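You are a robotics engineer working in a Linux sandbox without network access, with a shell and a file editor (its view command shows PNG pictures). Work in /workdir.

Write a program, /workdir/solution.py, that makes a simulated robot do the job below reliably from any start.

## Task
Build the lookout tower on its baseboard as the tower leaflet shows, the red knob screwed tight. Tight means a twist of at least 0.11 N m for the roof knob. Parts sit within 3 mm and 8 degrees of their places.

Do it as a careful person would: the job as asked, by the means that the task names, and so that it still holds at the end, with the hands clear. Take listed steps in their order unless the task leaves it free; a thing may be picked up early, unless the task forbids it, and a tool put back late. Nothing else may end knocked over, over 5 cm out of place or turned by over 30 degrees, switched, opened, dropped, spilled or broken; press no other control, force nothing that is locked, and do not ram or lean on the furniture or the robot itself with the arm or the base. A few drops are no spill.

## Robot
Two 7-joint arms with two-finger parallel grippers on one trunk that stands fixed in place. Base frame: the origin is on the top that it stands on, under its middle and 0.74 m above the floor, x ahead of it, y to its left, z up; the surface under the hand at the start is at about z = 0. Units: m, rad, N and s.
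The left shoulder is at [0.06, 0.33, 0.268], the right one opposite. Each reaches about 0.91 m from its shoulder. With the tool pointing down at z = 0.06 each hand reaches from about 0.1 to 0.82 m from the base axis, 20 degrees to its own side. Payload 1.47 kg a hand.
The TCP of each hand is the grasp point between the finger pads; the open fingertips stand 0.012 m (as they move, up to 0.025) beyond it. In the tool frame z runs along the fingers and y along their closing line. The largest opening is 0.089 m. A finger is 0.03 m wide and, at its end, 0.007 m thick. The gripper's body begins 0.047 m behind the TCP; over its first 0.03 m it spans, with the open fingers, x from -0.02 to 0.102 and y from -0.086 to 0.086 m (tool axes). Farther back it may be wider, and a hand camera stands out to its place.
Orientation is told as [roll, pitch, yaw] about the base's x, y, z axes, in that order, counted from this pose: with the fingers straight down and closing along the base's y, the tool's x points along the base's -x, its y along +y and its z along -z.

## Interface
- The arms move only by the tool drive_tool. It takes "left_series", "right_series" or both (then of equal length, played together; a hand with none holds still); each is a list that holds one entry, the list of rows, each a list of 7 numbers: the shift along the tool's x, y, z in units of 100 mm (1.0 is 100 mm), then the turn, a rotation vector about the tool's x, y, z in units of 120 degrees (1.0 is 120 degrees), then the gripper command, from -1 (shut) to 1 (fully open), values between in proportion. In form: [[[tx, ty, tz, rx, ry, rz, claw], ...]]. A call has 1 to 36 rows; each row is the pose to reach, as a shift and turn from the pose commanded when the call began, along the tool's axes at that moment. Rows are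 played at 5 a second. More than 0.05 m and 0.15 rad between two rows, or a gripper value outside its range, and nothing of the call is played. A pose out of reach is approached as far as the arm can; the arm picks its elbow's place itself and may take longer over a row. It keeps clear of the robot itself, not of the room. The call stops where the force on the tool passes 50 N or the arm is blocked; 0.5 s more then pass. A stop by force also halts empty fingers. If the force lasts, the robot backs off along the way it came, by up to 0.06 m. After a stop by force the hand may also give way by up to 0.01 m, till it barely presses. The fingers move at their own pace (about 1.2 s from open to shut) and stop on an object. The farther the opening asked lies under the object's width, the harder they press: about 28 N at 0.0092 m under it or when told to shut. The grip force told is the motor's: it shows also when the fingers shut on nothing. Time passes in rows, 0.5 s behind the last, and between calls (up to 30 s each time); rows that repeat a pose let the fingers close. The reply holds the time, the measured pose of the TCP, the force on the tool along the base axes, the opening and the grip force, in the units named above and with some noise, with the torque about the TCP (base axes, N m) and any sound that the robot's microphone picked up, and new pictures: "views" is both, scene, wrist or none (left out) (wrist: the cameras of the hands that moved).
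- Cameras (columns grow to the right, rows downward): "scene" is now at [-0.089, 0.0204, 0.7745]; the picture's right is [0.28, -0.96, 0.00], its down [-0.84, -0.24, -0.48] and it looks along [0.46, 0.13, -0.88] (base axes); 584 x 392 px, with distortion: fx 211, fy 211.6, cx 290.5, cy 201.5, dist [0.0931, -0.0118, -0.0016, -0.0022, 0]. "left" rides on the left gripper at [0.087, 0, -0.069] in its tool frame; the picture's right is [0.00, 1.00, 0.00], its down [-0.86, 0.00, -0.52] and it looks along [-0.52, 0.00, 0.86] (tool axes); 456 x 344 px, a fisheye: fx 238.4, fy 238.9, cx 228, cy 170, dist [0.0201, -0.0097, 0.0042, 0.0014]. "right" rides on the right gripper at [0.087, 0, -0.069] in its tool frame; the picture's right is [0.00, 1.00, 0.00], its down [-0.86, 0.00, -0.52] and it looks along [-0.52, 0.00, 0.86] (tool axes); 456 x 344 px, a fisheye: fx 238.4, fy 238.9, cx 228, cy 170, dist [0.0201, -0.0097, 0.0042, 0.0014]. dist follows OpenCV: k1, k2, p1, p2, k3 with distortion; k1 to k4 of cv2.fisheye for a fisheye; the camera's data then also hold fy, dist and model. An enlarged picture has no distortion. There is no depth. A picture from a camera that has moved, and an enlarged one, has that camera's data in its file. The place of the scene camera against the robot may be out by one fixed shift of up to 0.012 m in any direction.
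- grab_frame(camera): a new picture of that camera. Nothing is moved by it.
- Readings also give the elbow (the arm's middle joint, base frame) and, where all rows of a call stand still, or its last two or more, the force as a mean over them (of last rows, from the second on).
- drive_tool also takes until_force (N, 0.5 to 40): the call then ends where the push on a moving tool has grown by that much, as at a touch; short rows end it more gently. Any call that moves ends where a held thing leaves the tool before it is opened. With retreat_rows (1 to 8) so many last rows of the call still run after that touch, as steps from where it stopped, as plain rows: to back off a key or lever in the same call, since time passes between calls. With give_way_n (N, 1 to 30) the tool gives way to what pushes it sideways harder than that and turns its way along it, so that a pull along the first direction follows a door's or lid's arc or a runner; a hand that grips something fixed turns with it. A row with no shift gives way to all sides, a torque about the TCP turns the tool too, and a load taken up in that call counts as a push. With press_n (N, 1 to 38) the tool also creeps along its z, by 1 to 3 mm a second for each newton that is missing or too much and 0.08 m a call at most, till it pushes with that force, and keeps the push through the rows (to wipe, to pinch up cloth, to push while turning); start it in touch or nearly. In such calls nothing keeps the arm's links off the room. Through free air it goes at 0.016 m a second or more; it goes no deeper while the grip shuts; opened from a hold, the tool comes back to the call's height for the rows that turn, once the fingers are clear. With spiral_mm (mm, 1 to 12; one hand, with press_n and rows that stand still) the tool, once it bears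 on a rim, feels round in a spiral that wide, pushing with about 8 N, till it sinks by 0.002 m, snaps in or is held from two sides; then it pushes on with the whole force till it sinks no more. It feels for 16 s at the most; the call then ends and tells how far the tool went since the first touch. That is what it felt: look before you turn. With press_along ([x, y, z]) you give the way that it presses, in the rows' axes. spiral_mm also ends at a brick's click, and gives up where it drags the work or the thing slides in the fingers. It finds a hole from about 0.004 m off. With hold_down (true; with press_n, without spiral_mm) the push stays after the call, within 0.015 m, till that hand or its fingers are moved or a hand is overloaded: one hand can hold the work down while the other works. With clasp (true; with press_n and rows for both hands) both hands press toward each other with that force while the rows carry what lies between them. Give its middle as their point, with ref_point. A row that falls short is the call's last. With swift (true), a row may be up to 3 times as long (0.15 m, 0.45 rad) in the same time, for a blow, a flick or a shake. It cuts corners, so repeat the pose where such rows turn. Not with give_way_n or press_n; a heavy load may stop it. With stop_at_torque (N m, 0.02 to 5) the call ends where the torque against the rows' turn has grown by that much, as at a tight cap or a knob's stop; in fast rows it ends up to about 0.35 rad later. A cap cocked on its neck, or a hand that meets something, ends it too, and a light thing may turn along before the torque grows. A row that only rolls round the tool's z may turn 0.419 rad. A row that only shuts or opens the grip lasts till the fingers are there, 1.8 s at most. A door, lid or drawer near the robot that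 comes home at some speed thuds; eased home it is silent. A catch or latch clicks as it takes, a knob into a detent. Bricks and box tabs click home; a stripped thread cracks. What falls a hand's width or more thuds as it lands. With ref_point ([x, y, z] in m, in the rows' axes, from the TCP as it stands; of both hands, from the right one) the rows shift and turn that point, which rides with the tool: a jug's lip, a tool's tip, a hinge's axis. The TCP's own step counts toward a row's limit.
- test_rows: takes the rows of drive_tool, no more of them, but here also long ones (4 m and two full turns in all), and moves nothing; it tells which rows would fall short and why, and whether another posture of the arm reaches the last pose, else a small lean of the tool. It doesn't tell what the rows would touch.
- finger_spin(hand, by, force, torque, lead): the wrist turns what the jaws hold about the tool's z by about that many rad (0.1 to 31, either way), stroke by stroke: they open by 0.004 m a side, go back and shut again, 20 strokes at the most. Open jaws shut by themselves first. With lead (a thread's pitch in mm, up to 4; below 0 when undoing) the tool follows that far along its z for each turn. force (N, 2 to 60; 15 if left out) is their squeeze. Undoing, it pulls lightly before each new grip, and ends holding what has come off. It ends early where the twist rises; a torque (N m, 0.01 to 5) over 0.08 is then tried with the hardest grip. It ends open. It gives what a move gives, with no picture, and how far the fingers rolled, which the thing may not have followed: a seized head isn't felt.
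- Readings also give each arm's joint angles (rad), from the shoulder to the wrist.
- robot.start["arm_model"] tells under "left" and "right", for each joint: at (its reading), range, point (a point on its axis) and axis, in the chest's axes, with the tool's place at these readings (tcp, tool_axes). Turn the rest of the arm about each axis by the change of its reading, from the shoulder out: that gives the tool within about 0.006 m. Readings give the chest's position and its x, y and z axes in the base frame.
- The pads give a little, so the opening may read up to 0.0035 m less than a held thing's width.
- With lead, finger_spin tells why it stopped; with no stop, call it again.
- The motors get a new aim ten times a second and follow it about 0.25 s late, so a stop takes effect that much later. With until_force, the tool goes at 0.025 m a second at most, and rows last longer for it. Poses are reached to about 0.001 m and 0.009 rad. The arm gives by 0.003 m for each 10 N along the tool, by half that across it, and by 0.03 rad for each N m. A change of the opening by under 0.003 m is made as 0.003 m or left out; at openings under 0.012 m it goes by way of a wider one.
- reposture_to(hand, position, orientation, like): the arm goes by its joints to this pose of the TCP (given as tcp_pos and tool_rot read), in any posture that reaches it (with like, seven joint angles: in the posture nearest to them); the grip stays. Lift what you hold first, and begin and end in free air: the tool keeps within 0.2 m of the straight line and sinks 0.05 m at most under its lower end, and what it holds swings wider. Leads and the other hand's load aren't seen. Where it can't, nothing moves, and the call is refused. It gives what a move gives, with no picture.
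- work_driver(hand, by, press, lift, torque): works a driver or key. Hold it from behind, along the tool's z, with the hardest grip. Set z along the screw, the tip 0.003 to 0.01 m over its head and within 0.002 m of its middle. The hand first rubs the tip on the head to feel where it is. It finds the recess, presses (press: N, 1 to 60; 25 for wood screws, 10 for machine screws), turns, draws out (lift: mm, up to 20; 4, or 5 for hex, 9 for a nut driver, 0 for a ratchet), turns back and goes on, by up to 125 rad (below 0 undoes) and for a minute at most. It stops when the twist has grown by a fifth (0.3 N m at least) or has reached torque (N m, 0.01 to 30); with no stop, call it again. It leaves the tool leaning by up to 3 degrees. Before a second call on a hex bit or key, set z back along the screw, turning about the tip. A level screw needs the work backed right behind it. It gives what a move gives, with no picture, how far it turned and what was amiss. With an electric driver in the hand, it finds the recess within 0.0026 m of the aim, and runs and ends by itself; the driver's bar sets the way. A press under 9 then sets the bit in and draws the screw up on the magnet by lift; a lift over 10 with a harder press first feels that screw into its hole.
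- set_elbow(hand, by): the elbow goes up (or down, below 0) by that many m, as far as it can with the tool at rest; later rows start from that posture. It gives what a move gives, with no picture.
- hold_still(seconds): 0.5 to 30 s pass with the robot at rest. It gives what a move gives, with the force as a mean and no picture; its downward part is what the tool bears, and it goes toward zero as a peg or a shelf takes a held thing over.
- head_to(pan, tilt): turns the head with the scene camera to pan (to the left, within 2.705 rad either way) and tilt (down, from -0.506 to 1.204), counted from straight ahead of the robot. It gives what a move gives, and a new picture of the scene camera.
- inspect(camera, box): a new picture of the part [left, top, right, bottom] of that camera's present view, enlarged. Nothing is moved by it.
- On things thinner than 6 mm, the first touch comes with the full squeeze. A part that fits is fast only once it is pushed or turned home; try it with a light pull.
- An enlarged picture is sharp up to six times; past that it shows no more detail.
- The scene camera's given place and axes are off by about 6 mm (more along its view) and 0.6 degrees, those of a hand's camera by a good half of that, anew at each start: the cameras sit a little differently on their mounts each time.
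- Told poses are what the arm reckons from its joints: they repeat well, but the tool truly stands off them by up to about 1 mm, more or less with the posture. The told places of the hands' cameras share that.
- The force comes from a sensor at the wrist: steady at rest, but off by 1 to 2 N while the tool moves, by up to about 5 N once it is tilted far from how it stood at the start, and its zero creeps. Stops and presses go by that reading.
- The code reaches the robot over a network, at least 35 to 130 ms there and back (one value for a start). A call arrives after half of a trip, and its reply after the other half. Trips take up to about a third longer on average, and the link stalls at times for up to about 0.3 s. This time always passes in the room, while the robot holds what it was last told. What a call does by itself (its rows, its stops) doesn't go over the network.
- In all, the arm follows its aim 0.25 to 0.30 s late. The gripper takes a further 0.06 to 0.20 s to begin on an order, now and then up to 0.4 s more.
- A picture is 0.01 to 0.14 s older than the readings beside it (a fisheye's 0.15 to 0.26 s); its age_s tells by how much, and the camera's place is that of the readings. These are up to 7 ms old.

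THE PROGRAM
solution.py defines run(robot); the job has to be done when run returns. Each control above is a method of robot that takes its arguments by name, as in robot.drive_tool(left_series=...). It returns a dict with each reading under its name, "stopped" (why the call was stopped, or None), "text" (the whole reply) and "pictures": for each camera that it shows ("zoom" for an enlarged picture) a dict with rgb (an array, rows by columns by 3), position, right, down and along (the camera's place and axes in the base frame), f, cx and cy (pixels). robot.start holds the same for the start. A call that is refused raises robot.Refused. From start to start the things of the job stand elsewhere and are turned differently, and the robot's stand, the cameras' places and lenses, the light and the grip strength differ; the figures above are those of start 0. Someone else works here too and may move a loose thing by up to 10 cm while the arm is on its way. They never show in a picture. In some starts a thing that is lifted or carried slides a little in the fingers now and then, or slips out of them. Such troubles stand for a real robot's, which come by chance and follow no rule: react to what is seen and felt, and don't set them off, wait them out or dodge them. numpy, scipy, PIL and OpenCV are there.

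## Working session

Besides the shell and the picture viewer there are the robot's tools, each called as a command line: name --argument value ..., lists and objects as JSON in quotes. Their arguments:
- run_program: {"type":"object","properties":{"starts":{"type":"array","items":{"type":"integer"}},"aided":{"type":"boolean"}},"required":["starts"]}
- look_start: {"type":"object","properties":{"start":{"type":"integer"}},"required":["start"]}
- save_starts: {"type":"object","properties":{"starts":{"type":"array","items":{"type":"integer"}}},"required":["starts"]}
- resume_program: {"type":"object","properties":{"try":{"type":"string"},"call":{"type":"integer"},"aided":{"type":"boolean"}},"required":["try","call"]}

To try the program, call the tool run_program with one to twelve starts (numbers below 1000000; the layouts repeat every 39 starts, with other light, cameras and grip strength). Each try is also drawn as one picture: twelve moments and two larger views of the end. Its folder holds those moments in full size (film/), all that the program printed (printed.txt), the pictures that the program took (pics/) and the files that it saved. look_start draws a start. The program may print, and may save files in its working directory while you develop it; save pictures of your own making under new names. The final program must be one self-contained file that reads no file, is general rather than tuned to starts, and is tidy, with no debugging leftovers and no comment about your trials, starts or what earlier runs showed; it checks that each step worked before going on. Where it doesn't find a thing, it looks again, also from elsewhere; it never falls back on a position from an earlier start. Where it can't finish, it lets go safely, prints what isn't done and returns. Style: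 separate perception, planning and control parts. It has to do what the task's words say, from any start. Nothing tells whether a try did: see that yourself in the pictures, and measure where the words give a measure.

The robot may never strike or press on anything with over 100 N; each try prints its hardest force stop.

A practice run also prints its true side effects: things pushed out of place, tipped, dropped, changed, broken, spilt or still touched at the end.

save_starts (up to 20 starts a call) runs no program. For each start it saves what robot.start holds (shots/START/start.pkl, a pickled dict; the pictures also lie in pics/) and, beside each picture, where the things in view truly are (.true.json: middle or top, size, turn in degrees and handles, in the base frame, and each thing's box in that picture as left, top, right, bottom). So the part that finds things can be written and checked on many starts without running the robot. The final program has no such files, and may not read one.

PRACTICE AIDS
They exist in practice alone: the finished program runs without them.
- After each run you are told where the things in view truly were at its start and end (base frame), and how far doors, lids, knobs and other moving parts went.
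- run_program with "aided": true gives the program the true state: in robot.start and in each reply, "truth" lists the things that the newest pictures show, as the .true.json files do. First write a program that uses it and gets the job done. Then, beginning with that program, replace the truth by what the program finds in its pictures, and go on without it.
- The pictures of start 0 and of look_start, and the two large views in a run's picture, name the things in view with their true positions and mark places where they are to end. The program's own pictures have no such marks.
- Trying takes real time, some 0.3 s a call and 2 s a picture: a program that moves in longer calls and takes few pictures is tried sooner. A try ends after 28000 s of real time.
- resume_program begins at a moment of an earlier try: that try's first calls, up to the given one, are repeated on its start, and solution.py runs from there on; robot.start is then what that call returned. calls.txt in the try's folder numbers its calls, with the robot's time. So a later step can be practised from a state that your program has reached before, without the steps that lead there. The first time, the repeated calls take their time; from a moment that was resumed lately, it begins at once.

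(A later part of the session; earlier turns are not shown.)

```bash
cd /workdir && cat dev/p45_grasp.py dev/p40_pilot.py
```

```text
class Hold:
    """How one hand meets a part at one place. `way` holds the shifts that lead up from there to the posture `high`."""

    def __init__(self, grasp, place, opening, way, high, cost):
        self.grasp, self.place, self.opening = grasp, place, opening
        self.way, self.high, self.cost = way, high, cost

    @property
    def tool(self):
        return self.place @ self.grasp.tool


class Site:
    """A part at one place, and the holds that one arm has on it there."""

    RISES = np.concatenate([np.arange(0, 40, 8), np.arange(40, 150, 15), np.arange(160, 321, 20)]) * MM

    def __init__(self, pilot, thing, place, skip=(), sidestep=(0, 0, 0)):
        self.pilot, self.world, self.thing = pilot, pilot.world, thing
        self.way = np.outer(self.RISES, EZ) + np.outer(np.clip(self.RISES / (16 * MM) - 1, 0, 1), sidestep)
        self.skip = [thing, *skip]
        self.standing = Thing(thing.part, place)
        if thing.part.round and 0.1 < tilt_of(place) < 3.0:
            across = unit(np.cross(EZ, place[:3, 2]))
            place = pose(place[:3, 3], np.column_stack([across, np.cross(place[:3, 2], across), place[:3, 2]]))
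        self.places = place @ thing.part.turns
        self.known = {}

    def _risen(self, tools):
        risen = np.repeat(tools[:, None], len(self.RISES), 1)
        risen[..., :3, 3] += self.way
        return risen

    def _room(self, tools, width, with_part):
        """The gripper's gap over the floor and its gap from all else; the floor is known best."""
        centres, radii = gripper_balls(round(width / MM))
        centres = carried(tools, centres)
        gaps = self.world.gaps(centres, radii, self.skip)
        around = gaps[:, 1:].min(1)
        if with_part:
            around = np.minimum(around, self.standing.gaps(centres, radii).min(1) + 1.0 * MM)
        return gaps[:, 0], around

    def _opening(self, risen, grasp):
        """The opening with which the fingers pass the part and its neighbours best, and the room then left."""
        options = []
        for extra in (0.028, 0.018, 0.011, 0.007):
            opening = min(grasp.width + extra, MAX_OPENING)
            floor, around = self._room(risen[:15], opening, True)
            options.append((min(around.min(), 9 * MM) if floor.min() > 0.8 * MM else -1.0, opening))
            if options[-1][0] >= 9 * MM:
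                break
        return max(options)

    def _top(self, risen, joints, grasp):
        """The way up to where the hand can travel, its posture there, and what it costs if that lies low."""
        load = Load(self.thing, grasp)
        postures, reached = self.pilot.arm.solve(risen, seeds=joints)
        links = np.where(reached, self.pilot.link_gaps(postures).min(1), -1)
        gaps = self.pilot.hand_gaps(risen, grasp.width, load, self.skip)
        room, headroom = gaps[:, :-1].min(1), gaps[:, -1]
        passable = np.cumprod((links > 0.006) & (room > min(room[0], 0) - 1.5 * MM)) > 0
        free = np.flatnonzero(passable & (room > 0.6 * AIR) & (self.RISES > 0.045))
        if not len(free):
            return None, None, np.inf
        lack = np.maximum(AIR + 0.005 - np.minimum(headroom, room)[free], 0)
        top = free[np.argmin(lack)]
        return self.way[:top + 1], postures[top], 6 * lack.min()

    def hold(self, grasp):
        """The best hold with this grasp, or None."""
        if grasp not in self.known:
            self.known[grasp] = self._best_hold(grasp)
        return self.known[grasp]

    def _best_hold(self, grasp):
        tools = self.places @ grasp.tool
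        cases = np.flatnonzero(tools[:, 2, 2] < 0.1)
        centres, radii = gripper_balls(round(grasp.width / MM))
        cases = cases[(tools[cases, 2, :3] @ centres.T + tools[cases, 2, 3:] - radii).min(1) > 0.8 * MM]
        if not len(cases):
            return None
        floor, around = self._room(tools[cases], grasp.width, False)
        usable = (floor > 0.8 * MM) & (around > 2 * MM)
        if not usable.any():
            return None
        cases, floor = cases[usable], floor[usable]
        joints, costs = self.pilot.postures(tools[cases])
        costs = costs + 0.5 * (1 + tools[cases, 2, 2]) + 150 * np.maximum(2.5 * MM - floor, 0) + self.pilot.wariness(tools[cases])
        best = None
        for k in np.argsort(costs):
            if costs[k] >= (best.cost if best else np.inf):
                break
            risen = self._risen(tools[cases[k:k + 1]])[0]
            room, opening = self._opening(risen, grasp)
            if room < 2.2 * MM:
                continue
            way, high, lowness = self._top(risen, joints[k], grasp)
            cost = costs[k] + lowness + 0.02 * (9 - room / MM) ** 2
            if cost < (best.cost if best else np.inf):
                best = Hold(grasp, self.places[cases[k]], opening, way, high, cost)
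        return best


class Transfer:
    """One hand takes a part up and puts it down, on its seat or for a new grasp."""

    def __init__(self, side, thing, pick, put, final):
        self.side, self.thing, self.pick, self.put, self.final = side, thing, pick, put, final
        self.cost = pick.cost + put.cost + pick.grasp.cost


class Planner:
    """Chooses the next transfer that brings a part nearer to its seat."""

    GOOD_ENOUGH = 1.6

    def __init__(self, world, pilots):
        self.world, self.pilots = world, pilots

    def _sites(self, thing, place, skip=(), sidestep=(0, 0, 0)):
        return {side: Site(pilot, thing, place, skip, sidestep) for side, pilot in self.pilots.items()}

    def _seats(self, thing, seat, skip=()):
        """The ladder comes to its seat from outside, past the platform's edge; all else from straight above."""
        return self._sites(thing, seat, skip, -0.025 * seat[:3, 1] * (thing.part is LADDER))

    def _transfer(self, thing, sources, targets, final, limit=np.inf):
        """The cheapest transfer between two places that costs less than limit, or None."""
        best = None
        for side in SIDES:
            crossing = 2.5 * max(0.0, abs(thing.middle[1] - self.world.arms[side].shoulder[1]) - 0.3)
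            for grasp in thing.part.grasps:
                if grasp.cost + crossing >= limit:
                    break
                pick = (grasp.fits or not final) and sources[side].hold(grasp)
                put = pick and grasp.cost + crossing + pick.cost < limit and targets[side].hold(grasp)
                if put:
                    transfer = Transfer(side, thing, pick, put, final)
                    transfer.cost += crossing
                    if transfer.cost < limit and self._passable(transfer):
                        best, limit = transfer, transfer.cost
        return best

    def _passable(self, transfer):
        pilot, pick = self.pilots[transfer.side], transfer.pick
        return (pilot.route(pilot.parking, pick.high, pick.opening)
                and pilot.route(pick.high, transfer.put.high, pick.grasp.width, Load(transfer.thing, pick.grasp)))

    def free_spots(self, thing, count):
        """Level places with much room around them, apart from each other."""
        world = self.world
        spots = table_points(np.arange(0.14, 0.43, 0.02), np.arange(world.table_edge + 0.15, world.wall - 0.15, 0.02)).reshape(-1, 3)
        spots[:, 2] = world.level_at(spots)
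        ring = [heading(angle) * 0.04 for angle in np.arange(8) * np.pi / 4]
        spots = spots[np.all(world.level_at(spots[:, None] + ring) == spots[:, 2:], 1)]
        spots = spots[(world.floor_gaps(spots[:, None] + ring + EZ * 4 * MM, 0.0).min(1) > 2 * MM) & (spots[:, 2] < BOARD_TOP * MM)]
        room = [np.linalg.norm(spots[:, None, :2] - apply(other.place, other.part.shape.skin)[:, :2], axis=2).min(1)
                for other in world.parts + world.leaflets if other is not thing]
        room += [np.linalg.norm(spots[:, :2] - centre[:2], axis=1) - radius
                 for centre, radius in [(np.zeros(3), 0.06)] + [(arm.shoulder, 0.12) for arm in world.arms.values()]]
        room = np.min(room, 0)
        chosen = []
        for k in np.argsort(0.12 * np.linalg.norm(spots - thing.middle, axis=1) - np.minimum(room, 0.12)):
            if room[k] > 0.035 and all(np.linalg.norm(spots[k] - spot) > 0.075 for spot in chosen):
                chosen.append(spots[k])
        return chosen[:count]

    def _rests(self, thing, tilt):
        part = thing.part
        period = 2 * np.pi if tilt else 2 * np.pi / (part.symmetry or 1e9)
        return [part.resting(spot, yaw, tilt) for spot in self.free_spots(thing, 7) for yaw in np.arange(0, period, np.pi / 6)]

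    def _put_down(self, thing, tilt, seats=None, limit=np.inf):
        """The cheapest transfer to a rest at that tilt, from which (if they are given) one of the seats is reached."""
        sources, best = self._sites(thing, thing.place), None
        if not any(site.hold(grasp) for site in sources.values() for grasp in thing.part.grasps):
            return None
        for rest in self._rests(thing, tilt):
            sites = self._sites(thing, rest)
            transfer = self._transfer(thing, sources, sites, False, limit)
            onward = transfer and seats and self._transfer(Thing(thing.part, rest), sites, seats, True)
            if transfer and (onward or not seats):
                transfer.cost += onward.cost if onward else 0.0
                if transfer.cost < limit:
                    best, limit = transfer, transfer.cost
                if limit < 2 * self.GOOD_ENOUGH:
                    break
        return best

    def hold_for(self, side, load, place, final):
        """The hold with which a part that is in the hand already goes to that place, or None."""
        return (self._seats if final else self._sites)(load.thing, place)[side].hold(load.grasp)

    def rest_for(self, side, load, joints):
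        """A hold with which a part that is in the hand can be put down somewhere, or None."""
        for tilt in load.thing.part.rests:
            holds = filter(None, (self.hold_for(side, load, rest, False) for rest in self._rests(load.thing, tilt)))
            for hold in sorted(holds, key=lambda hold: hold.cost):
                if self.pilots[side].route(joints, hold.high, load.grasp.width, load):
                    return hold
        return None

    def plan(self, step):
        """The next transfer for the step's part, or for a loose part that stands in its way; or None."""
        loose, seat = self.world.loose, self.world.tower.seat(step)
        candidates = [thing for thing in loose if thing.part is step.part]
        direct = [self._transfer(thing, self._sites(thing, thing.place), self._seats(thing, seat), True) for thing in candidates]
        best = min(filter(None, direct), key=lambda transfer: transfer.cost, default=None)
        if best:
            return best
        for thing in candidates:
            best = self._put_down(thing, 0, self._seats(thing, seat))
            if best:
                return best
        for thing in candidates:
            for other in sorted(loose, key=lambda other: np.linalg.norm(other.middle - thing.middle)):
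                if other is not thing and self._in_the_way(other, thing, seat):
                    best = self._put_down(other, 0) or self._put_down(other, other.part.rests[:2][-1])
                    if best:
                        return best
        for thing, tilt in itertools.product(candidates, step.part.rests[1:] + (0,)):
            best = self._put_down(thing, tilt)
            if best:
                return best
        return None

    def _in_the_way(self, other, thing, seat):
        """Whether the thing or its seat has no hold, but would have one without the other part."""
        for place, grasps in ((thing.place, thing.part.grasps), (seat, [grasp for grasp in thing.part.grasps if grasp.fits])):
            if np.linalg.norm(other.middle - place[:3, 3]) < 0.2:
                now, without = (any(site.hold(grasp) for site in self._sites(thing, place, skip).values() for grasp in grasps)
                                for skip in ((), [other]))
                if without and not now:
                    return True
        return False


# ======================================================================================
# Planning
# ======================================================================================

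def carried(tools, points):
    """Points of the tool's frame for each of the tool poses."""
    return np.einsum('nij,kj->nki', tools[:, :3, :3], points) + tools[:, None, :3, 3]


def ball_gaps(centres, radii, other_centres, other_radii):
    distances = np.linalg.norm(centres[..., :, None, :] - other_centres[..., None, :, :], axis=-1)
    return (distances - radii[:, None] - other_radii).min((-1, -2))


class Load:
    """A thing in a hand, and the grasp by which it is held."""

    def __init__(self, thing, grasp):
        self.thing, self.grasp = thing, grasp

    @property
    def in_tool(self):
        return inverse(self.grasp.tool)

    @property
    def points(self):
        return apply(self.in_tool, self.thing.part.shape.skin)


class Pilot:
    """Finds free postures and ways for one arm while the other one stands still."""

    SWIVELS = (0.0, 0.45, -0.45, 0.9, -0.9)
    HAND_CENTRES = np.array([[0, -45, -45], [0, 45, -45], [0, -25, -5], [0, 25, -5], [0, 0, -110], [85, 0, -80]]) * MM
    HAND_RADII = np.array([50, 50, 35, 35, 58, 28]) * MM

    def __init__(self, world, side):
        self.world, self.side, self.arm = world, side, world.arms[side]
        self.other_side = SIDES[side == 'left']
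        self.other_joints = None
        self.mishaps = []

    def _other_balls(self):
        other = self.world.arms[self.other_side]
        centres, radii = other.balls(self.other_joints)
        hand = carried(other.forward(self.other_joints)[0], self.HAND_CENTRES)
        return np.vstack([centres[0], hand[0]]), np.concatenate([radii, self.HAND_RADII])

    def link_gaps(self, joints):
        """How far the links stay off the room, the things and the other arm, and the hand off the links."""
        world = self.world
        centres, radii = self.arm.balls(joints)
        hand = carried(self.arm.forward(joints)[0], self.HAND_CENTRES)
        outer = np.s_[:, 4:]
        gaps = [world.room_gaps(centres, radii).min(1), world.floor_gaps(centres, radii).min(1),
                world.thing_gaps(centres, radii).min(1), world.column_gaps(centres, radii, [self.other_side]).min(1),
                world.column_gaps(centres[outer], radii[4:], [self.side]).min(1) + 0.012,
                ball_gaps(hand, self.HAND_RADII, centres[:, :2], radii[:2]) + AIR]
        if self.other_joints is not None:
            gaps.append(ball_gaps(np.concatenate([centres, hand], 1), np.concatenate([radii, self.HAND_RADII]),
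                                  *self._other_balls()) - 0.02)
        return np.stack(gaps, 1)

    def hand_gaps(self, tools, width, load=None, skip=()):
        """How far the gripper and its load stay off everything, and above whatever may stand on the table."""
        centres, radii = gripper_balls(round(width / MM))
        if load:
            centres, radii = np.vstack([centres, load.points]), np.concatenate([radii, np.zeros(len(load.points))])
        centres = carried(tools, centres)
        headroom = (centres[..., 2] - radii).min(1) - self.world.TALLEST
        return np.column_stack([self.world.gaps(centres, radii, [load.thing, *skip] if load else skip), headroom])

    def gaps(self, joints, width, load=None):
        return np.hstack([self.link_gaps(joints), self.hand_gaps(self.arm.forward(joints)[0], width, load)])

    def postures(self, tools):
        """For each tool pose the handiest free posture and what it costs (inf where there is none)."""
        tools = np.asarray(tools).reshape(-1, 4, 4)
        best, costs = np.zeros((len(tools), 7)), np.full(len(tools), np.inf)
        for swivel in self.SWIVELS:
            open_cases = np.flatnonzero(costs > abs(swivel) + 0.3)
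            if not len(open_cases):
                break
            joints, reached = self.arm.solve(tools[open_cases], swivel)
            if not reached.any():
                continue
            joints, cases = joints[reached], open_cases[reached]
            gaps = self.link_gaps(joints).min(1)
            cost = np.where(gaps < 0.008, np.inf, abs(swivel) + 25 * np.maximum(0.04 - gaps, 0) + self.arm.strain(joints))
            better = cost < costs[cases]
            best[cases[better]], costs[cases[better]] = joints[better], cost[better]
        return best, costs

    def wariness(self, tools):
        """A cost for tool poses like those at which something has gone wrong before."""
        distances = np.array([[apart(tool, mishap) for mishap in self.mishaps] for tool in tools]).reshape(len(tools), -1, 2)
        return np.exp(-((distances / [0.04, 0.5]) ** 2).sum(2)).sum(1)

    def free_between(self, a, b, width, load):
        """Whether the joints can go straight from a to b; near its ends the way may be as tight as they are."""
        shares = np.linspace(0, 1, int(np.abs(b - a)[:6].sum() / 0.04 + abs(b[6] - a[6]) / 0.15) + 3)
        gaps = self.gaps(a + shares[:, None] * (b - a), width, load)
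        return bool(np.all(gaps >= np.minimum(AIR, np.minimum(gaps[0], gaps[-1]) - 2 * MM)))

    def _stopovers(self, start, goal):
        tools = self.arm.forward([start, (start + goal) / 2, goal])[0]
        inward = np.array([0.3, 0.45 * self.arm.shoulder[1], 0.42])
        vias = []
        for joints, tool in zip((start, (start + goal) / 2, goal), tools):
            upright = turn_onto(tool[:3, 2], -EZ) @ tool[:3, :3]
            targets = [shifted(tool, EZ * lift) for lift in (0.05, 0.11, 0.2)]
            targets += [pose(tool[:3, 3] + (inward - tool[:3, 3]) * share, upright) for share in (0.4, 1.0)]
            targets += [pose([*tool[:2, 3], height], upright) for height in (0.3, 0.42)]
            solved, reached = self.arm.solve(targets, seeds=joints)
            vias += list(solved[reached])
        return vias

    def route(self, start, goal, width, load=None):
        """Postures to pass from start to goal, or None."""
        if self.free_between(start, goal, width, load):
            return [goal]
        vias = self._stopovers(start, goal)
        nodes = [start, goal] + [via for via in vias if self.gaps(via[None], width, load).min() >= AIR]
        queue, done = [(0.0, 0.0, [0])], set()
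        while queue:
            _, length, way = heapq.heappop(queue)
            if way[-1] in done or (len(way) > 1 and not self.free_between(nodes[way[-2]], nodes[way[-1]], width, load)):
                continue
            if way[-1] == 1:
                return [nodes[k] for k in way[1:]]
            done.add(way[-1])
            for k in set(range(len(nodes))) - done:
                further = length + 0.3 + self.arm.travel(nodes[way[-1]], nodes[k])
                heapq.heappush(queue, (further + self.arm.travel(nodes[k], goal), further, way + [k]))
        return None

    def hops(self, a, b):
        """Cuts the straight way of the joints into pieces along which the tool keeps near a straight line."""
        path = self.arm.forward(a + np.linspace(0, 1, 15)[:, None] * (b - a))[0][:, :3, 3]
        chord = path[0] + np.linspace(0, 1, 15)[:, None] * (path[-1] - path[0])
        if np.linalg.norm(path - chord, axis=1).max() < 0.12 and path[:, 2].min() > min(path[0, 2], path[-1, 2]) - 0.03:
            return [b]
        return self.hops(a, (a + b) / 2) + self.hops((a + b) / 2, b)

    def parking(self):
        """A posture high on the arm's own side."""
        outer = min(self.world.wall - 0.17, 0.5) if self.side == 'left' else -0.5
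        tools = np.array([pose((x, outer * share, z), turn(EZ * yaw) @ TOOL_DOWN) for share in (1, 0.85)
                          for x, z in ((0.26, 0.46), (0.3, 0.42)) for yaw in (np.pi, 2.4, -2.4)])
        joints, costs = self.postures(tools)
        costs[self.hand_gaps(tools, MAX_OPENING).min(1) < AIR] = np.inf
        return joints[np.argmin(costs + 0.05 * np.arange(len(costs)))]

    def viewpoints(self, target, distance, slants, width, aim=None):
        """Free postures from which the camera sees the target, or the thing aimed at: joints, sights and costs."""
        tools, sights, costs = [], [], []
        for slant, yaw, stretch in itertools.product(slants, np.radians(np.arange(0, 360, 20)), (1.0, 1.25, 1.55)):
            pitch = max(slant - 0.45, 0.0)
            axes = turn(EZ * yaw) @ turn(-EY * pitch) @ TOOL_DOWN
            for sideways in (0.0, -0.3, 0.3):
                sights.append(axes @ unit([-np.tan(slant - pitch), np.tan(sideways), 1]))
                tools.append(pose(target - sights[-1] * distance * stretch - axes @ CAMERA_IN_TOOL, axes))
                costs.append(3 * (stretch - 1) + 0.5 * abs(sideways))
        tools, sights, costs = np.array(tools), np.array(sights), np.array(costs)
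        cases = np.flatnonzero(self.hand_gaps(tools, width).min(1) > AIR + 0.008)
        joints, strain = self.postures(tools[cases])
        cases, joints, strain = (values[np.isfinite(strain)] for values in (cases, joints, strain))
        eyes = carried(tools[cases], CAMERA_IN_TOOL[None])[:, 0]
        blocked = [self.world.blocked_share(eye, target, aim) for eye in eyes]
        return joints, sights[cases], costs[cases] + strain + 4 * np.array(blocked)
```

```bash
cd /workdir && cat dev/p00_head.py dev/p15_parts.py dev/p17_world.py dev/p18_tower.py
```

```text
"""Builds the toy lookout tower: legs, brace frame, platform, room, roof, knob, ladder.

The file has five parts: geometry helpers, models of the parts, perception, planning, control,
and at the end the job itself, step by step.
"""
import collections
import copy
import functools
import heapq
import itertools

import cv2
import numpy as np
from scipy import ndimage
from scipy.spatial.transform import Rotation


# ======================================================================================
# Geometry
# ======================================================================================

MM = 0.001
EX, EY, EZ = np.eye(3)
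TOOL_DOWN = np.diag([-1.0, 1.0, -1.0])


def unit(v):
    v = np.asarray(v, float)
    return v / np.maximum(np.linalg.norm(v, axis=-1, keepdims=True), 1e-12)


def wrap(angle, period=2 * np.pi):
    return (angle + period / 2) % period - period / 2


def turn(vector):
    """Rotation matrix of a rotation vector."""
    return cv2.Rodrigues(np.asarray(vector, float).reshape(3, 1))[0]


def turn_vector(matrix):
    return Rotation.from_matrix(matrix[:3, :3]).as_rotvec()


def turn_onto(a, b):
    """The smallest rotation that takes direction a to direction b."""
    a, b = unit(a), unit(b)
    axis = np.cross(a, b)
    if np.linalg.norm(axis) < 1e-9:
        return np.eye(3) if a @ b > 0 else turn(np.pi * unit(np.cross(a, [0.6, 0.48, 0.64])))
    return turn(unit(axis) * np.arctan2(np.linalg.norm(axis), a @ b))


def pose(position=(0, 0, 0), axes=None):
    matrix = np.eye(4)
    matrix[:3, 3] = position
    if axes is not None:
        matrix[:3, :3] = axes
    return matrix


def yawed(position, yaw):
    return pose(position, turn(EZ * yaw))


def inverse(matrix):
    return np.linalg.inv(matrix)


def apply(matrix, points):
    return np.asarray(points, float) @ matrix[:3, :3].T + matrix[:3, 3]


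def shifted(matrix, shift):
    return pose(matrix[:3, 3] + shift, matrix[:3, :3])


def yaw_of(matrix):
    """Turn about the vertical, whatever the tilt."""
    level = turn_onto(matrix[:3, 2], EZ) @ matrix[:3, :3]
    return np.arctan2(level[1, 0], level[0, 0])


def angle_between(a, b):
    return float(np.arccos(np.clip(unit(a) @ unit(b), -1, 1)))


def tilt_of(matrix):
    return angle_between(matrix[:3, 2], EZ)


def heading(angle):
    return np.array([np.cos(angle), np.sin(angle), 0.0])


def blend(a, b, share):
    """The pose that share of the way from a to b."""
    rotation = a[:3, :3] @ turn(turn_vector(a[:3, :3].T @ b[:3, :3]) * share)
    return pose(a[:3, 3] + (b[:3, 3] - a[:3, 3]) * share, rotation)


def apart(a, b):
    """Distance and angle between two poses."""
    return (float(np.linalg.norm(a[:3, 3] - b[:3, 3])),
            float(np.linalg.norm(turn_vector(a[:3, :3].T @ b[:3, :3]))))


QUADRANTS = ((-1, -1), (1, -1), (1, 1), (-1, 1))
LEG_SPREAD = 36
TOWER_AXIS = 15
BOARD_TOP = 21.5
LEG_SHOULDER = 48
LEG_TOP = 105
DECK = 12
ROOM_HEIGHT = 44
ROOF_HEIGHT = 36
SCREW_TOP = 104.5
PARTS_BOARD_TOP = 9
MAX_OPENING = 0.089
CAMERA_IN_TOOL = np.array([0.087, 0.0, -0.069])


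def fingertip(width):
    """How far the fingertips stand beyond the TCP; the fingers swing forward as they shut."""
    return np.sqrt(0.055 ** 2 - (width / 2 - 0.009) ** 2) - 0.030


def finger_knee(width):
    """Where the finger's linkage stands out farthest, sideways and along the tool, in mm."""
    return np.interp(width, [0.014, 0.04, 0.089], [51, 61, 79]), np.interp(width, [0.014, 0.04, 0.089], [-44, -51, -70])


@functools.lru_cache(maxsize=None)
def gripper_balls(width_mm):
    """Centres and radii of balls that fill the gripper at that opening, in the tool's frame."""
    half, tip = width_mm / 2, fingertip(width_mm * MM) / MM
    knee = np.array([0, *finger_knee(width_mm * MM)])
    root = np.array([0, half + 10, tip - 45])
    finger = [(x, half + 3.5, tip - back, 3.5) for x in (-11.5, -4, 4, 11.5) for back in (3.5, 10, 17, 24, 31, 38)]
    finger += [(x, half + y, tip - 0.5, 0.5) for x in (-14.5, -7, 0, 7, 14.5) for y in (0.5, 6.5)]
    finger += [(x, half + 9.5, tip - back, 5) for x in (-7, 0, 7) for back in (12, 20, 28, 36)]
    finger += [(*(root + (knee - root) * share), 10) for share in (0, 0.25, 0.5, 0.75, 1)]
    finger += [(x, half + 6, tip - 48, 7) for x in (-9, 9)] + [(0, (knee[1] + 50) / 2, (knee[2] - 85) / 2, 11)]
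    body = [(x, y, -53, 6) for x in (-14, 0, 14) for y in (-39, -26, -13, 0, 13, 26, 39)]
    body += [(0, y, -74, 27) for y in (-27, 0, 27)] + [(0, y, -102, 32) for y in (-22, 22)]
    body += [(0, y, -135, 38) for y in (-15, 15)] + [(88, 0, -80, 21), (58, 0, -102, 12)]
    balls = np.array(finger + [(x, -y, z, r) for x, y, z, r in finger] + body) * MM
    return balls[:, :3], balls[:, 3]


@functools.lru_cache(maxsize=None)
def gripper_shape(width_mm):
    """What of the gripper its own camera can see."""
    half, tip = width_mm / 2, fingertip(width_mm * MM) / MM
    knee_y, knee_z = finger_knee(width_mm * MM)
    shape = Shape().block((27, 55), -90, -45, edges='')
    for side in (-1, 1):
        shape.block((15.5, 3.5), tip - 45, tip, (0, side * (half + 3.5)), edges='')
        shape.block((13, 7), tip - 50, tip - 7, (0, side * (half + 7.5)), edges='')
        shape.rod((0, side * (half + 12), tip - 48), (0, side * knee_y, knee_z), 17, edges='')
        shape.rod((0, side * (half + 8), tip - 50), (0, side * 20, -76), 16, edges='')
    return shape


class Grasp:
    """The tool's pose in a part's frame, and the opening at which the pads touch."""

    def __init__(self, centre, width, lean=0.0, depth=18.0, aside=0.0, swing=0.0, cost=0.0, fits=False):
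        axes = turn(EZ * np.radians(swing)) @ turn(EY * np.radians(lean)) @ TOOL_DOWN
        self.width = width * MM
        self.centre = np.asarray(centre, float) * MM
        self.tool = pose(self.centre + axes @ [-aside * MM, 0, depth * MM - fingertip(self.width)], axes)
        self.cost = cost
        self.fits = fits

    def as_held(self, in_tool):
        """The same grasp with the part at that pose in the tool's frame."""
        grasp = copy.copy(self)
        grasp.tool = inverse(in_tool)
        return grasp


class Part:
    """A kind of part: its shape, its colour, how often it repeats about its axis, how to hold it.

    Grasps with `fits` are good for putting the part on the tower; the others only for turning it over.
    `rests` are the tilts in degrees at which it can lie on a flat top. `stances` are groups of
    (tilt, twist) in which it is looked for, the likelier groups first.
    """

    def __init__(self, name, shape, colour, symmetry, grasps=(), rests=(0,), leans=(), twists=()):
        self.name, self.shape, self.colour, self.symmetry = name, shape, colour, symmetry
        self.grasps, self.rests = sorted(grasps, key=lambda grasp: grasp.cost), rests
        self.round = symmetry == 0
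        self.stances = [[(tilt, 0) for tilt in rests], [(tilt, 0) for tilt in leans], list(twists)]
        if shape.radius < 0.03:
            self.stances = [sum(self.stances, [])]

    def attitudes(self, stance, tolerance):
        """Rotations all round in one stance, so close that the nearest puts no point farther off than tolerance."""
        tilted = turn(EX * np.radians(stance[0])) @ turn(EZ * np.radians(stance[1]))
        reach = np.linalg.norm(((self.shape.corners - self.shape.middle) @ tilted.T)[:, :2], axis=1).max()
        period = 2 * np.pi if stance[0] % 180 else 2 * np.pi / (self.symmetry or 1e9)
        return np.array([turn(EZ * yaw) @ tilted for yaw in np.arange(0, period, min(2 * tolerance / reach, 0.26))])

    def mismatch(self, a, b):
        """How far the part's points lie apart between two poses, whichever like side is turned where."""
        if self.round:
            ends = self.shape.bounds * EZ
            return float(np.linalg.norm(apply(a, ends) - apply(b, ends), axis=1).max())
        corners = self.shape.corners
        return float(min(np.linalg.norm(apply(a @ same, corners) - apply(b, corners), axis=1).max() for same in self.turns))

    @property
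    def turns(self):
        count = self.symmetry or 24
        return np.array([yawed((0, 0, 0), 2 * np.pi * k / count) for k in range(count)])

    def resting(self, spot, yaw, tilt):
        """Its pose with its middle over spot and its lowest point at spot's height."""
        axes = turn(EZ * yaw) @ turn(EX * np.radians(tilt))
        middle = axes @ self.shape.middle
        return pose(np.asarray(spot) - [middle[0], middle[1], (self.shape.corners @ axes.T)[:, 2].min()], axes)


def make_baseboard():
    shape = Shape().block((74.45, 84.42), 0, 19.5, edges='high').block((74, 84), 19.5, BOARD_TOP - 0.8, top_half=(72, 82), edges='')
    for a, b in QUADRANTS:
        x, y = a * LEG_SPREAD, TOWER_AXIS + b * LEG_SPREAD
        shape.rod((x, y, BOARD_TOP), (x, y, 34.5), 3.85, edges='high side')
    for x in (-13, 13):
        shape.rod((x, -52.9, BOARD_TOP), (x, -52.9, 30.5), 3.7, edges='high side')
    return Part('baseboard', shape, 'grey', 1)


def make_leg():
    shape = Shape(2.5).rod((0, 0, 0), (0, 0, LEG_SHOULDER), 10)
    shape.rod((0, 0, LEG_SHOULDER), (0, 0, 104), 7, edges='side').rod((0, 0, 104), (0, 0, LEG_TOP), 7, 6.3, edges='high')
    shape.rod((0, 0, LEG_TOP), (0, 0, 113.5), 4, edges='high side').rod((0, 0, 113.5), (0, 0, 115), 4, 2.5, edges='')
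    grasps = [Grasp((0, 0, 80), 14, lean, cost=cost, fits=True) for lean, cost in ((0, 0), (-15, 0.4), (15, 0.5), (-30, 1), (30, 1.4))]
    grasps += [Grasp((0, 0, 80), 14, lean, depth) for lean in (45, 60, 75, 90, -45) for depth in (3, 6, 14)]
    grasps += [Grasp((0, 0, 30), 20, lean, depth, cost=0.3) for lean in (60, 75, 90, 105, -75, -90) for depth in (4, 7)]
    return Part('leg', shape, 'brown', 0, grasps, (0, 90), (*range(8, 90, 8), 98))


def make_frame():
    shape = Shape()
    for k in range(4):
        shape.add(Shape().block((49, 12), 0, 10, (0, 37), edges=''), yawed((0, 0, 0), k * np.pi / 2))
    for half in (49, 25):
        low, high = Shape.rectangle((half, half), 0), Shape.rectangle((half, half), 10)
        shape.outline(low).outline(high)
    for a, b in QUADRANTS:
        shape.circle((a * LEG_SPREAD, b * LEG_SPREAD, 10), 7.6)
    grasps = [Grasp((0, 37, 5), 24, 0, depth, swing=swing, cost=cost, fits=True)
              for swing in (0, 180) for depth, cost in ((3.5, 0), (2.5, 0.3))]
    return Part('brace frame', shape, 'rust', 4, grasps, (0,), range(8, 50, 8))


def make_platform():
    shape = Shape().block((55, 55), 0, DECK).block((5.76, 5.76), DECK, 91.5)
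    shape.rod((0, 0, 91.5), (0, 0, 101), 4.6, edges='side').rod((0, 0, 101), (0, 0, SCREW_TOP), 4.6, 3.05, edges='high side')
    for a, b in QUADRANTS:
        shape.circle((a * LEG_SPREAD, b * LEG_SPREAD, DECK), 4.55)
    grasps = [Grasp((0, 0, 60), 11.5, lean, cost=abs(lean) / 30, fits=True) for lean in (0, 15, 30, -15)]
    grasps += [Grasp((0, 0, 70), 11.5, lean, depth) for lean in (45, 60, 75, -45) for depth in (6, 14)]
    return Part('platform', shape, 'orange', 4, grasps, (0, 116), (5, 10, 16, 22, 30, 110, 122))


def make_room():
    shape = Shape().block((28, 28), 0, ROOM_HEIGHT)
    shape.outline(Shape.rectangle((6.45, 6.45), ROOM_HEIGHT)).outline(Shape.rectangle((6.45, 6.45), 0))
    for k, side in itertools.product(range(4), (-1, 1)):
        window = np.array([[28, side * y, z] for y, z in ((3.3, 22), (20.8, 22), (20.8, 37), (3.3, 37))])
        shape.outline(window @ turn(EZ * k * np.pi / 2).T)
    grasps = [Grasp((0, 0, 36), 56, 0, 7, fits=True)]
    grasps += [Grasp((0, 0, 30), 56, lean, 10, cost=lean / 30, fits=True) for lean in (30, 45)]
    grasps += [Grasp((0, 0, 22), 56, lean, 4) for lean in (45, 60, 75, 105, 120, 135, -30, -120, -150)]
    return Part('lookout room', shape, 'grey', 4, grasps, (0, 90, 180), (12, 24, 78, 102, 168))


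def make_roof():
    shape = Shape().block((42, 42), 0, 4, edges='low high').block((42, 42), 4, 22.2, top_half=(14, 14), edges='side')
    shape.block((14, 14), 22.2, ROOF_HEIGHT).outline(Shape.rectangle((6.33, 6.33), ROOF_HEIGHT))
    grasps = [Grasp((0, 0, 30), 28, 0, 6.5, fits=True), Grasp((0, 0, 31), 28, 15, 3.5, cost=0.7, fits=True)]
    return Part('roof', shape, 'green', 4, grasps, (0,), (10, 20, 30, 131, 180))


def make_knob():
    shape = Shape(1.5).turned(((0, 10), (15, 10), (19, 13), (27, 13), (33, 6)))
    shape.circle((0, 0, 0), 10).circle((0, 0, 0), 4.9).circle((0, 0, 33), 6)
    grasps = [Grasp((0, 0, 23), 26, 0, 13, fits=True)]
    grasps += [Grasp((0, 0, 23), 26, lean, depth, aside, cost=(9 - depth) / 8 + abs(aside) / 30)
               for lean in (0, 15, 30, 40, 50, 60, 70, 80, 90, 105, 120, 135, 150, -30, -80, -105, -120, -135)
               for depth in (9, 7.5, 6, 4.5) for aside in (-6, -3, 0, 3, 6)]
    return Part('knob', shape, 'red', 0, grasps, (0, 81, 180), (20, 40, 60, 100, 120, 140, 160))


def make_ladder():
    shape = Shape().block((24.9, 9), 0, 15.9)
    for x in (-17, 17):
        shape.block((2.9, 4.6), 15.9, 135.5, (x, 0), edges='high side')
    for z in np.arange(6) * 18.95 + 32.7:
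        shape.rod((-14.1, 0, z), (14.1, 0, z), 2.45, edges='side')
    grasps = [Grasp((0, 0, height), 40, lean, depth, aside, 90, cost, True) for lean, height, depth, aside, cost in (
        (0, 122, 10, -7, 0.3), (15, 130, 10, 0, 0.1), (-15, 130, 10, 0, 0.1), (30, 128, 9, 0, 0.0), (-30, 128, 9, 0, 0.2),
        (45, 127, 8, 0, 0.1), (60, 125, 7, 0, 0.3), (75, 100, 4.5, 0, 0.4), (90, 100, 8, 0, 0.5))]
    grasps += [Grasp((0, 0, height), 40, lean, depth, aside, 90, (12 - depth) / 20 + abs(aside) / 40 + (height < 90) / 5)
               for lean in range(-90, 91, 15) for height in (105, 70)
               for depth, aside in ((12, 0), (6, 0), (4, 0), (3, 10), (3, -10))]
    grasps += [Grasp((0, 0, 8), 50, lean, 3, swing=90, cost=0.6) for lean in (60, 75, 90, 105, -75, -90)]
    grasps += [Grasp((17, 0, height), 9, lean, 9, cost=0.6) for lean in (0, 30, 45, 60, 75, 90, -30, -45, -60) for height in (110, 75)]
    return Part('ladder', shape, 'pine', 2, grasps, (0, 92), (*range(6, 90, 6), 98),
                itertools.product((8, 16, 24, 34, 46, 60, 75, 92), range(30, 180, 30)))


def make_boards():
    plain = Shape(8).block((130, 140), 0, PARTS_BOARD_TOP, edges='high')
    trestle = Shape(8).add(plain, np.eye(4))
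    for x in (-75, -25):
        trestle.block((4, 60), PARTS_BOARD_TOP, 17, (x, 50), edges='')
    for x, y, top in [(x, -90, 24) for x in (-93, -31, 31, 93)] + [(x, 45.5, 20) for x in (65, 91)]:
        trestle.rod((x, y, PARTS_BOARD_TOP), (x, y, top), 4, edges='')
    return Part('lookout board', plain, 'wood', 2), Part('trestle board', trestle, 'wood', 1)


def make_leaflet():
    shape = Shape(8).block((96.5, 210), 0, 265, top_half=(2, 210), edges='')
    shape.outline(np.array([[-96.5, -210, 1], [-96.5, 210, 1], [-2, 210, 265], [-2, -210, 265]]))
    return Part('leaflet', shape, 'grey', 1)


BASEBOARD, LEG, FRAME, PLATFORM = make_baseboard(), make_leg(), make_frame(), make_platform()
ROOM, ROOF, KNOB, LADDER = make_room(), make_roof(), make_knob(), make_ladder()
LOOKOUT_BOARD, TRESTLE_BOARD = make_boards()
LEAFLET = make_leaflet()
KIT = (FRAME, PLATFORM, ROOF, ROOM, LEG, LEG, LEG, LEG, KNOB, LADDER)


SIDES = ('left', 'right')
FAR = 0.06
AIR = 0.022


class Thing:
    """A part, board or leaflet, and where it is believed to be."""

    def __init__(self, part, place, margin=0.0):
        self.part, self.place, self.margin = part, place, margin
        self.examined = False

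    @property
    def middle(self):
        return apply(self.place, self.part.shape.middle)

    @property
    def cover(self):
        return self.part.shape, self.place, self.margin + 1.0 * MM

    def gaps(self, centres, radii):
        """How far each ball stays off this thing, up to FAR."""
        local = apply(inverse(self.place), centres)
        low, high = self.part.shape.bounds
        rough = np.linalg.norm(np.maximum(np.maximum(low - local, local - high), 0), axis=-1) - radii - self.margin
        gaps = np.full(rough.shape, FAR)
        near = rough < FAR
        if near.any():
            exact = self.part.shape.distance(local[near]) - np.broadcast_to(radii, near.shape)[near] - self.margin
            gaps[near] = np.minimum(np.where(rough[near] > 0.5 * AIR, np.maximum(exact, rough[near]), exact), FAR)
        return gaps


class World:
    """The room, the things on the table and the two arms."""

    TABLE_WIDTH = 1.2
    BACK_WALL = 0.70
    TALLEST = 0.16

    def __init__(self, start, wall):
        chest = pose(start['chest position'], np.array(start['chest axes']).T)
        self.arms = {side: Arm(start['arm_model'][side], chest) for side in SIDES}
        self.wall, self.wall_doubt = wall, 0.03
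        self.leaflets = [Thing(LEAFLET, pose((0.575, self.wall - back, 0)), 0.012) for back in (0.37, 0.78)]
        self.boards, self.parts = [], []
        self.tower = self.held = None
        self.places_in_doubt = []

    @property
    def table_edge(self):
        """The y at which the table ends on the right, under the rim of a higher bench."""
        return self.wall - self.TABLE_WIDTH

    @property
    def things(self):
        return self.leaflets + self.boards + self.parts

    @property
    def loose(self):
        return [thing for thing in self.parts if thing not in self.tower.things]

    @property
    def missing(self):
        known = collections.Counter(thing.part for thing in [*self.parts, self.held] if thing)
        return list((collections.Counter(KIT) - known).elements())

    def lift(self, thing):
        self.parts.remove(thing)
        self.held = thing

    def set_down(self, place):
        self.held.place, self.held.examined = place, False
        self.parts.append(self.held)
        self.held = None

    def lose_held(self, point):
        self.places_in_doubt.append(point)
        self.held, self.tower.in_doubt = None, True

    def forget(self, thing):
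        """Gives up the belief in where a part is; it has to be looked for again."""
        self.parts.remove(thing)
        self.places_in_doubt.append(thing.middle)

    def level_at(self, points):
        """The height of the table, board or baseboard under these points."""
        points = np.asarray(points, float) * [1, 1, 0]
        level = np.zeros(points.shape[:-1])
        tops = [(board, PARTS_BOARD_TOP) for board in self.boards] + ([(self.tower.baseboard, BOARD_TOP)] if self.tower else [])
        for board, top in tops:
            inside = board.part.shape.distance(apply(inverse(board.place), points.reshape(-1, 3)) + EZ * 4 * MM) < 0
            level[inside.reshape(level.shape)] = top * MM
        return level

    def floor_gaps(self, centres, radii):
        """How far each ball stays off the table and the boards."""
        gaps = np.minimum(centres[..., 2] - radii, FAR)
        for board in self.boards:
            gaps = np.minimum(gaps, board.gaps(centres, radii))
        return gaps

    def room_gaps(self, centres, radii):
        """How far each ball stays off the walls, the bench and the head's pole."""
        x, y, z = np.moveaxis(centres, -1, 0)
        bench = [np.maximum(y - self.table_edge - self.wall_doubt - rim, z - top) for rim, top in ((0.035, 0.145), (0.015, 0.22))]
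        pole = np.hypot(x, y) - np.interp(z, [0.3, 0.4], [0.065, 0.08])
        return np.minimum.reduce([self.wall - self.wall_doubt - y, self.BACK_WALL - x, *bench, pole]) - radii

    def column_gaps(self, centres, radii, sides=SIDES):
        gaps = np.full(centres.shape[:-1], FAR)
        for side in sides:
            shoulder = self.arms[side].shoulder
            column = np.maximum(np.linalg.norm(centres[..., :2] - shoulder[:2], axis=-1) - 0.066, centres[..., 2] - shoulder[2])
            gaps = np.minimum(gaps, np.minimum(column, np.linalg.norm(centres - shoulder, axis=-1) - 0.095) - radii)
        return gaps

    def thing_gaps(self, centres, radii, skip=()):
        gaps = np.full(centres.shape[:-1], FAR)
        for thing in self.leaflets + self.parts:
            if thing not in skip:
                gaps = np.minimum(gaps, thing.gaps(centres, radii))
        return gaps

    def covers(self, point, skip=()):
        """The things that may hide something near the point."""
        return [thing.cover for thing in self.leaflets + self.parts
                if thing not in skip and thing.part is not BASEBOARD
                and np.linalg.norm(thing.middle - point) < thing.part.shape.radius + 0.25]

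    def blocked_share(self, eye, target, aim=None):
        """How much of the thing aimed at, or else of the target, is hidden from eye."""
        points = target[None] if aim is None else apply(aim.place, aim.part.shape.skin[::8])
        hidden = (self.column_gaps(eye + np.linspace(0, 1, 12)[:, None] * (target - eye), 0.0) < 0).any() | np.zeros(len(points), bool)
        for shape, place, _ in self.covers(target, [aim]) if aim else ():
            hidden |= shape.hides(apply(inverse(place), eye), apply(inverse(place), points))
        return hidden.mean()

    def gaps(self, centres, radii, skip=()):
        """How far each row of balls stays off the floor, the room, the arms' columns and the things."""
        return np.stack([self.floor_gaps(centres, radii), self.room_gaps(centres, radii),
                         self.column_gaps(centres, radii), self.thing_gaps(centres, radii, skip)], -1).min(-2)


def links_shape(arm, joints):
    """The column and the first links of an arm, as far as they stand in a camera's way."""
    stations = np.vstack([arm.shoulder * [1, 1, 0], arm.shoulder, arm.balls(joints)[0][0, [1, 3, 7]]]) / MM
    shape = Shape()
    for a, b, radius in zip(stations, stations[1:], (66, 70, 70, 50)):
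        shape.rod(a, b + 40 * unit(b - a), radius, edges='')
    return shape


class Step:
    """One part to fit: its seat on the baseboard, how far it slides on, and how much of that is screwed (in mm)."""

    def __init__(self, label, part, seat, slide, thread=0.0):
        self.label, self.part = label, part
        self.seat, self.slide, self.thread = pose(np.array(seat) * MM), slide * MM, thread * MM


DECK_LEVEL = BOARD_TOP + LEG_TOP
STEPS = [Step(f'leg {k + 1}', LEG, (a * LEG_SPREAD, TOWER_AXIS + b * LEG_SPREAD, BOARD_TOP), 14) for k, (a, b) in enumerate(QUADRANTS)]
STEPS += [Step('brace frame', FRAME, (0, TOWER_AXIS, BOARD_TOP + LEG_SHOULDER), 67), Step('platform', PLATFORM, (0, TOWER_AXIS, DECK_LEVEL), 10.5)]
STEPS += [Step(part.name, part, (0, TOWER_AXIS, DECK_LEVEL + height), SCREW_TOP - height, thread) for part, height, thread in
          ((ROOM, DECK, 0), (ROOF, DECK + ROOM_HEIGHT, 0), (KNOB, DECK + ROOM_HEIGHT + ROOF_HEIGHT, 8.5))]
STEPS += [Step('ladder', LADDER, (0, -52.9, BOARD_TOP), 10)]


class Tower:
    """The baseboard and what is built on it so far."""

    def __init__(self, baseboard):
        self.baseboard = baseboard
        self.built = {}
        self.in_doubt = False

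    @property
    def place(self):
        return self.baseboard.place

    @property
    def things(self):
        return [self.baseboard, *self.built.values()]

    @property
    def steps_left(self):
        return [step for step in STEPS if step not in self.built]

    @property
    def shape(self):
        shape = Shape()
        for thing in self.things:
            shape.add(thing.part.shape, inverse(self.place) @ thing.place)
        return shape

    def move_to(self, place):
        change = place @ inverse(self.place)
        for thing in self.things:
            thing.place = change @ thing.place

    def seat(self, step):
        return self.place @ step.seat

    def spots_over(self, step):
        """Points on which a part may stand that has stuck on the way to its seat."""
        across, up = np.arange(-12, 13, 4) * MM, np.arange(0, step.slide + 0.015, 0.004)
        return apply(self.seat(step), list(itertools.product(across, across, up)))
```

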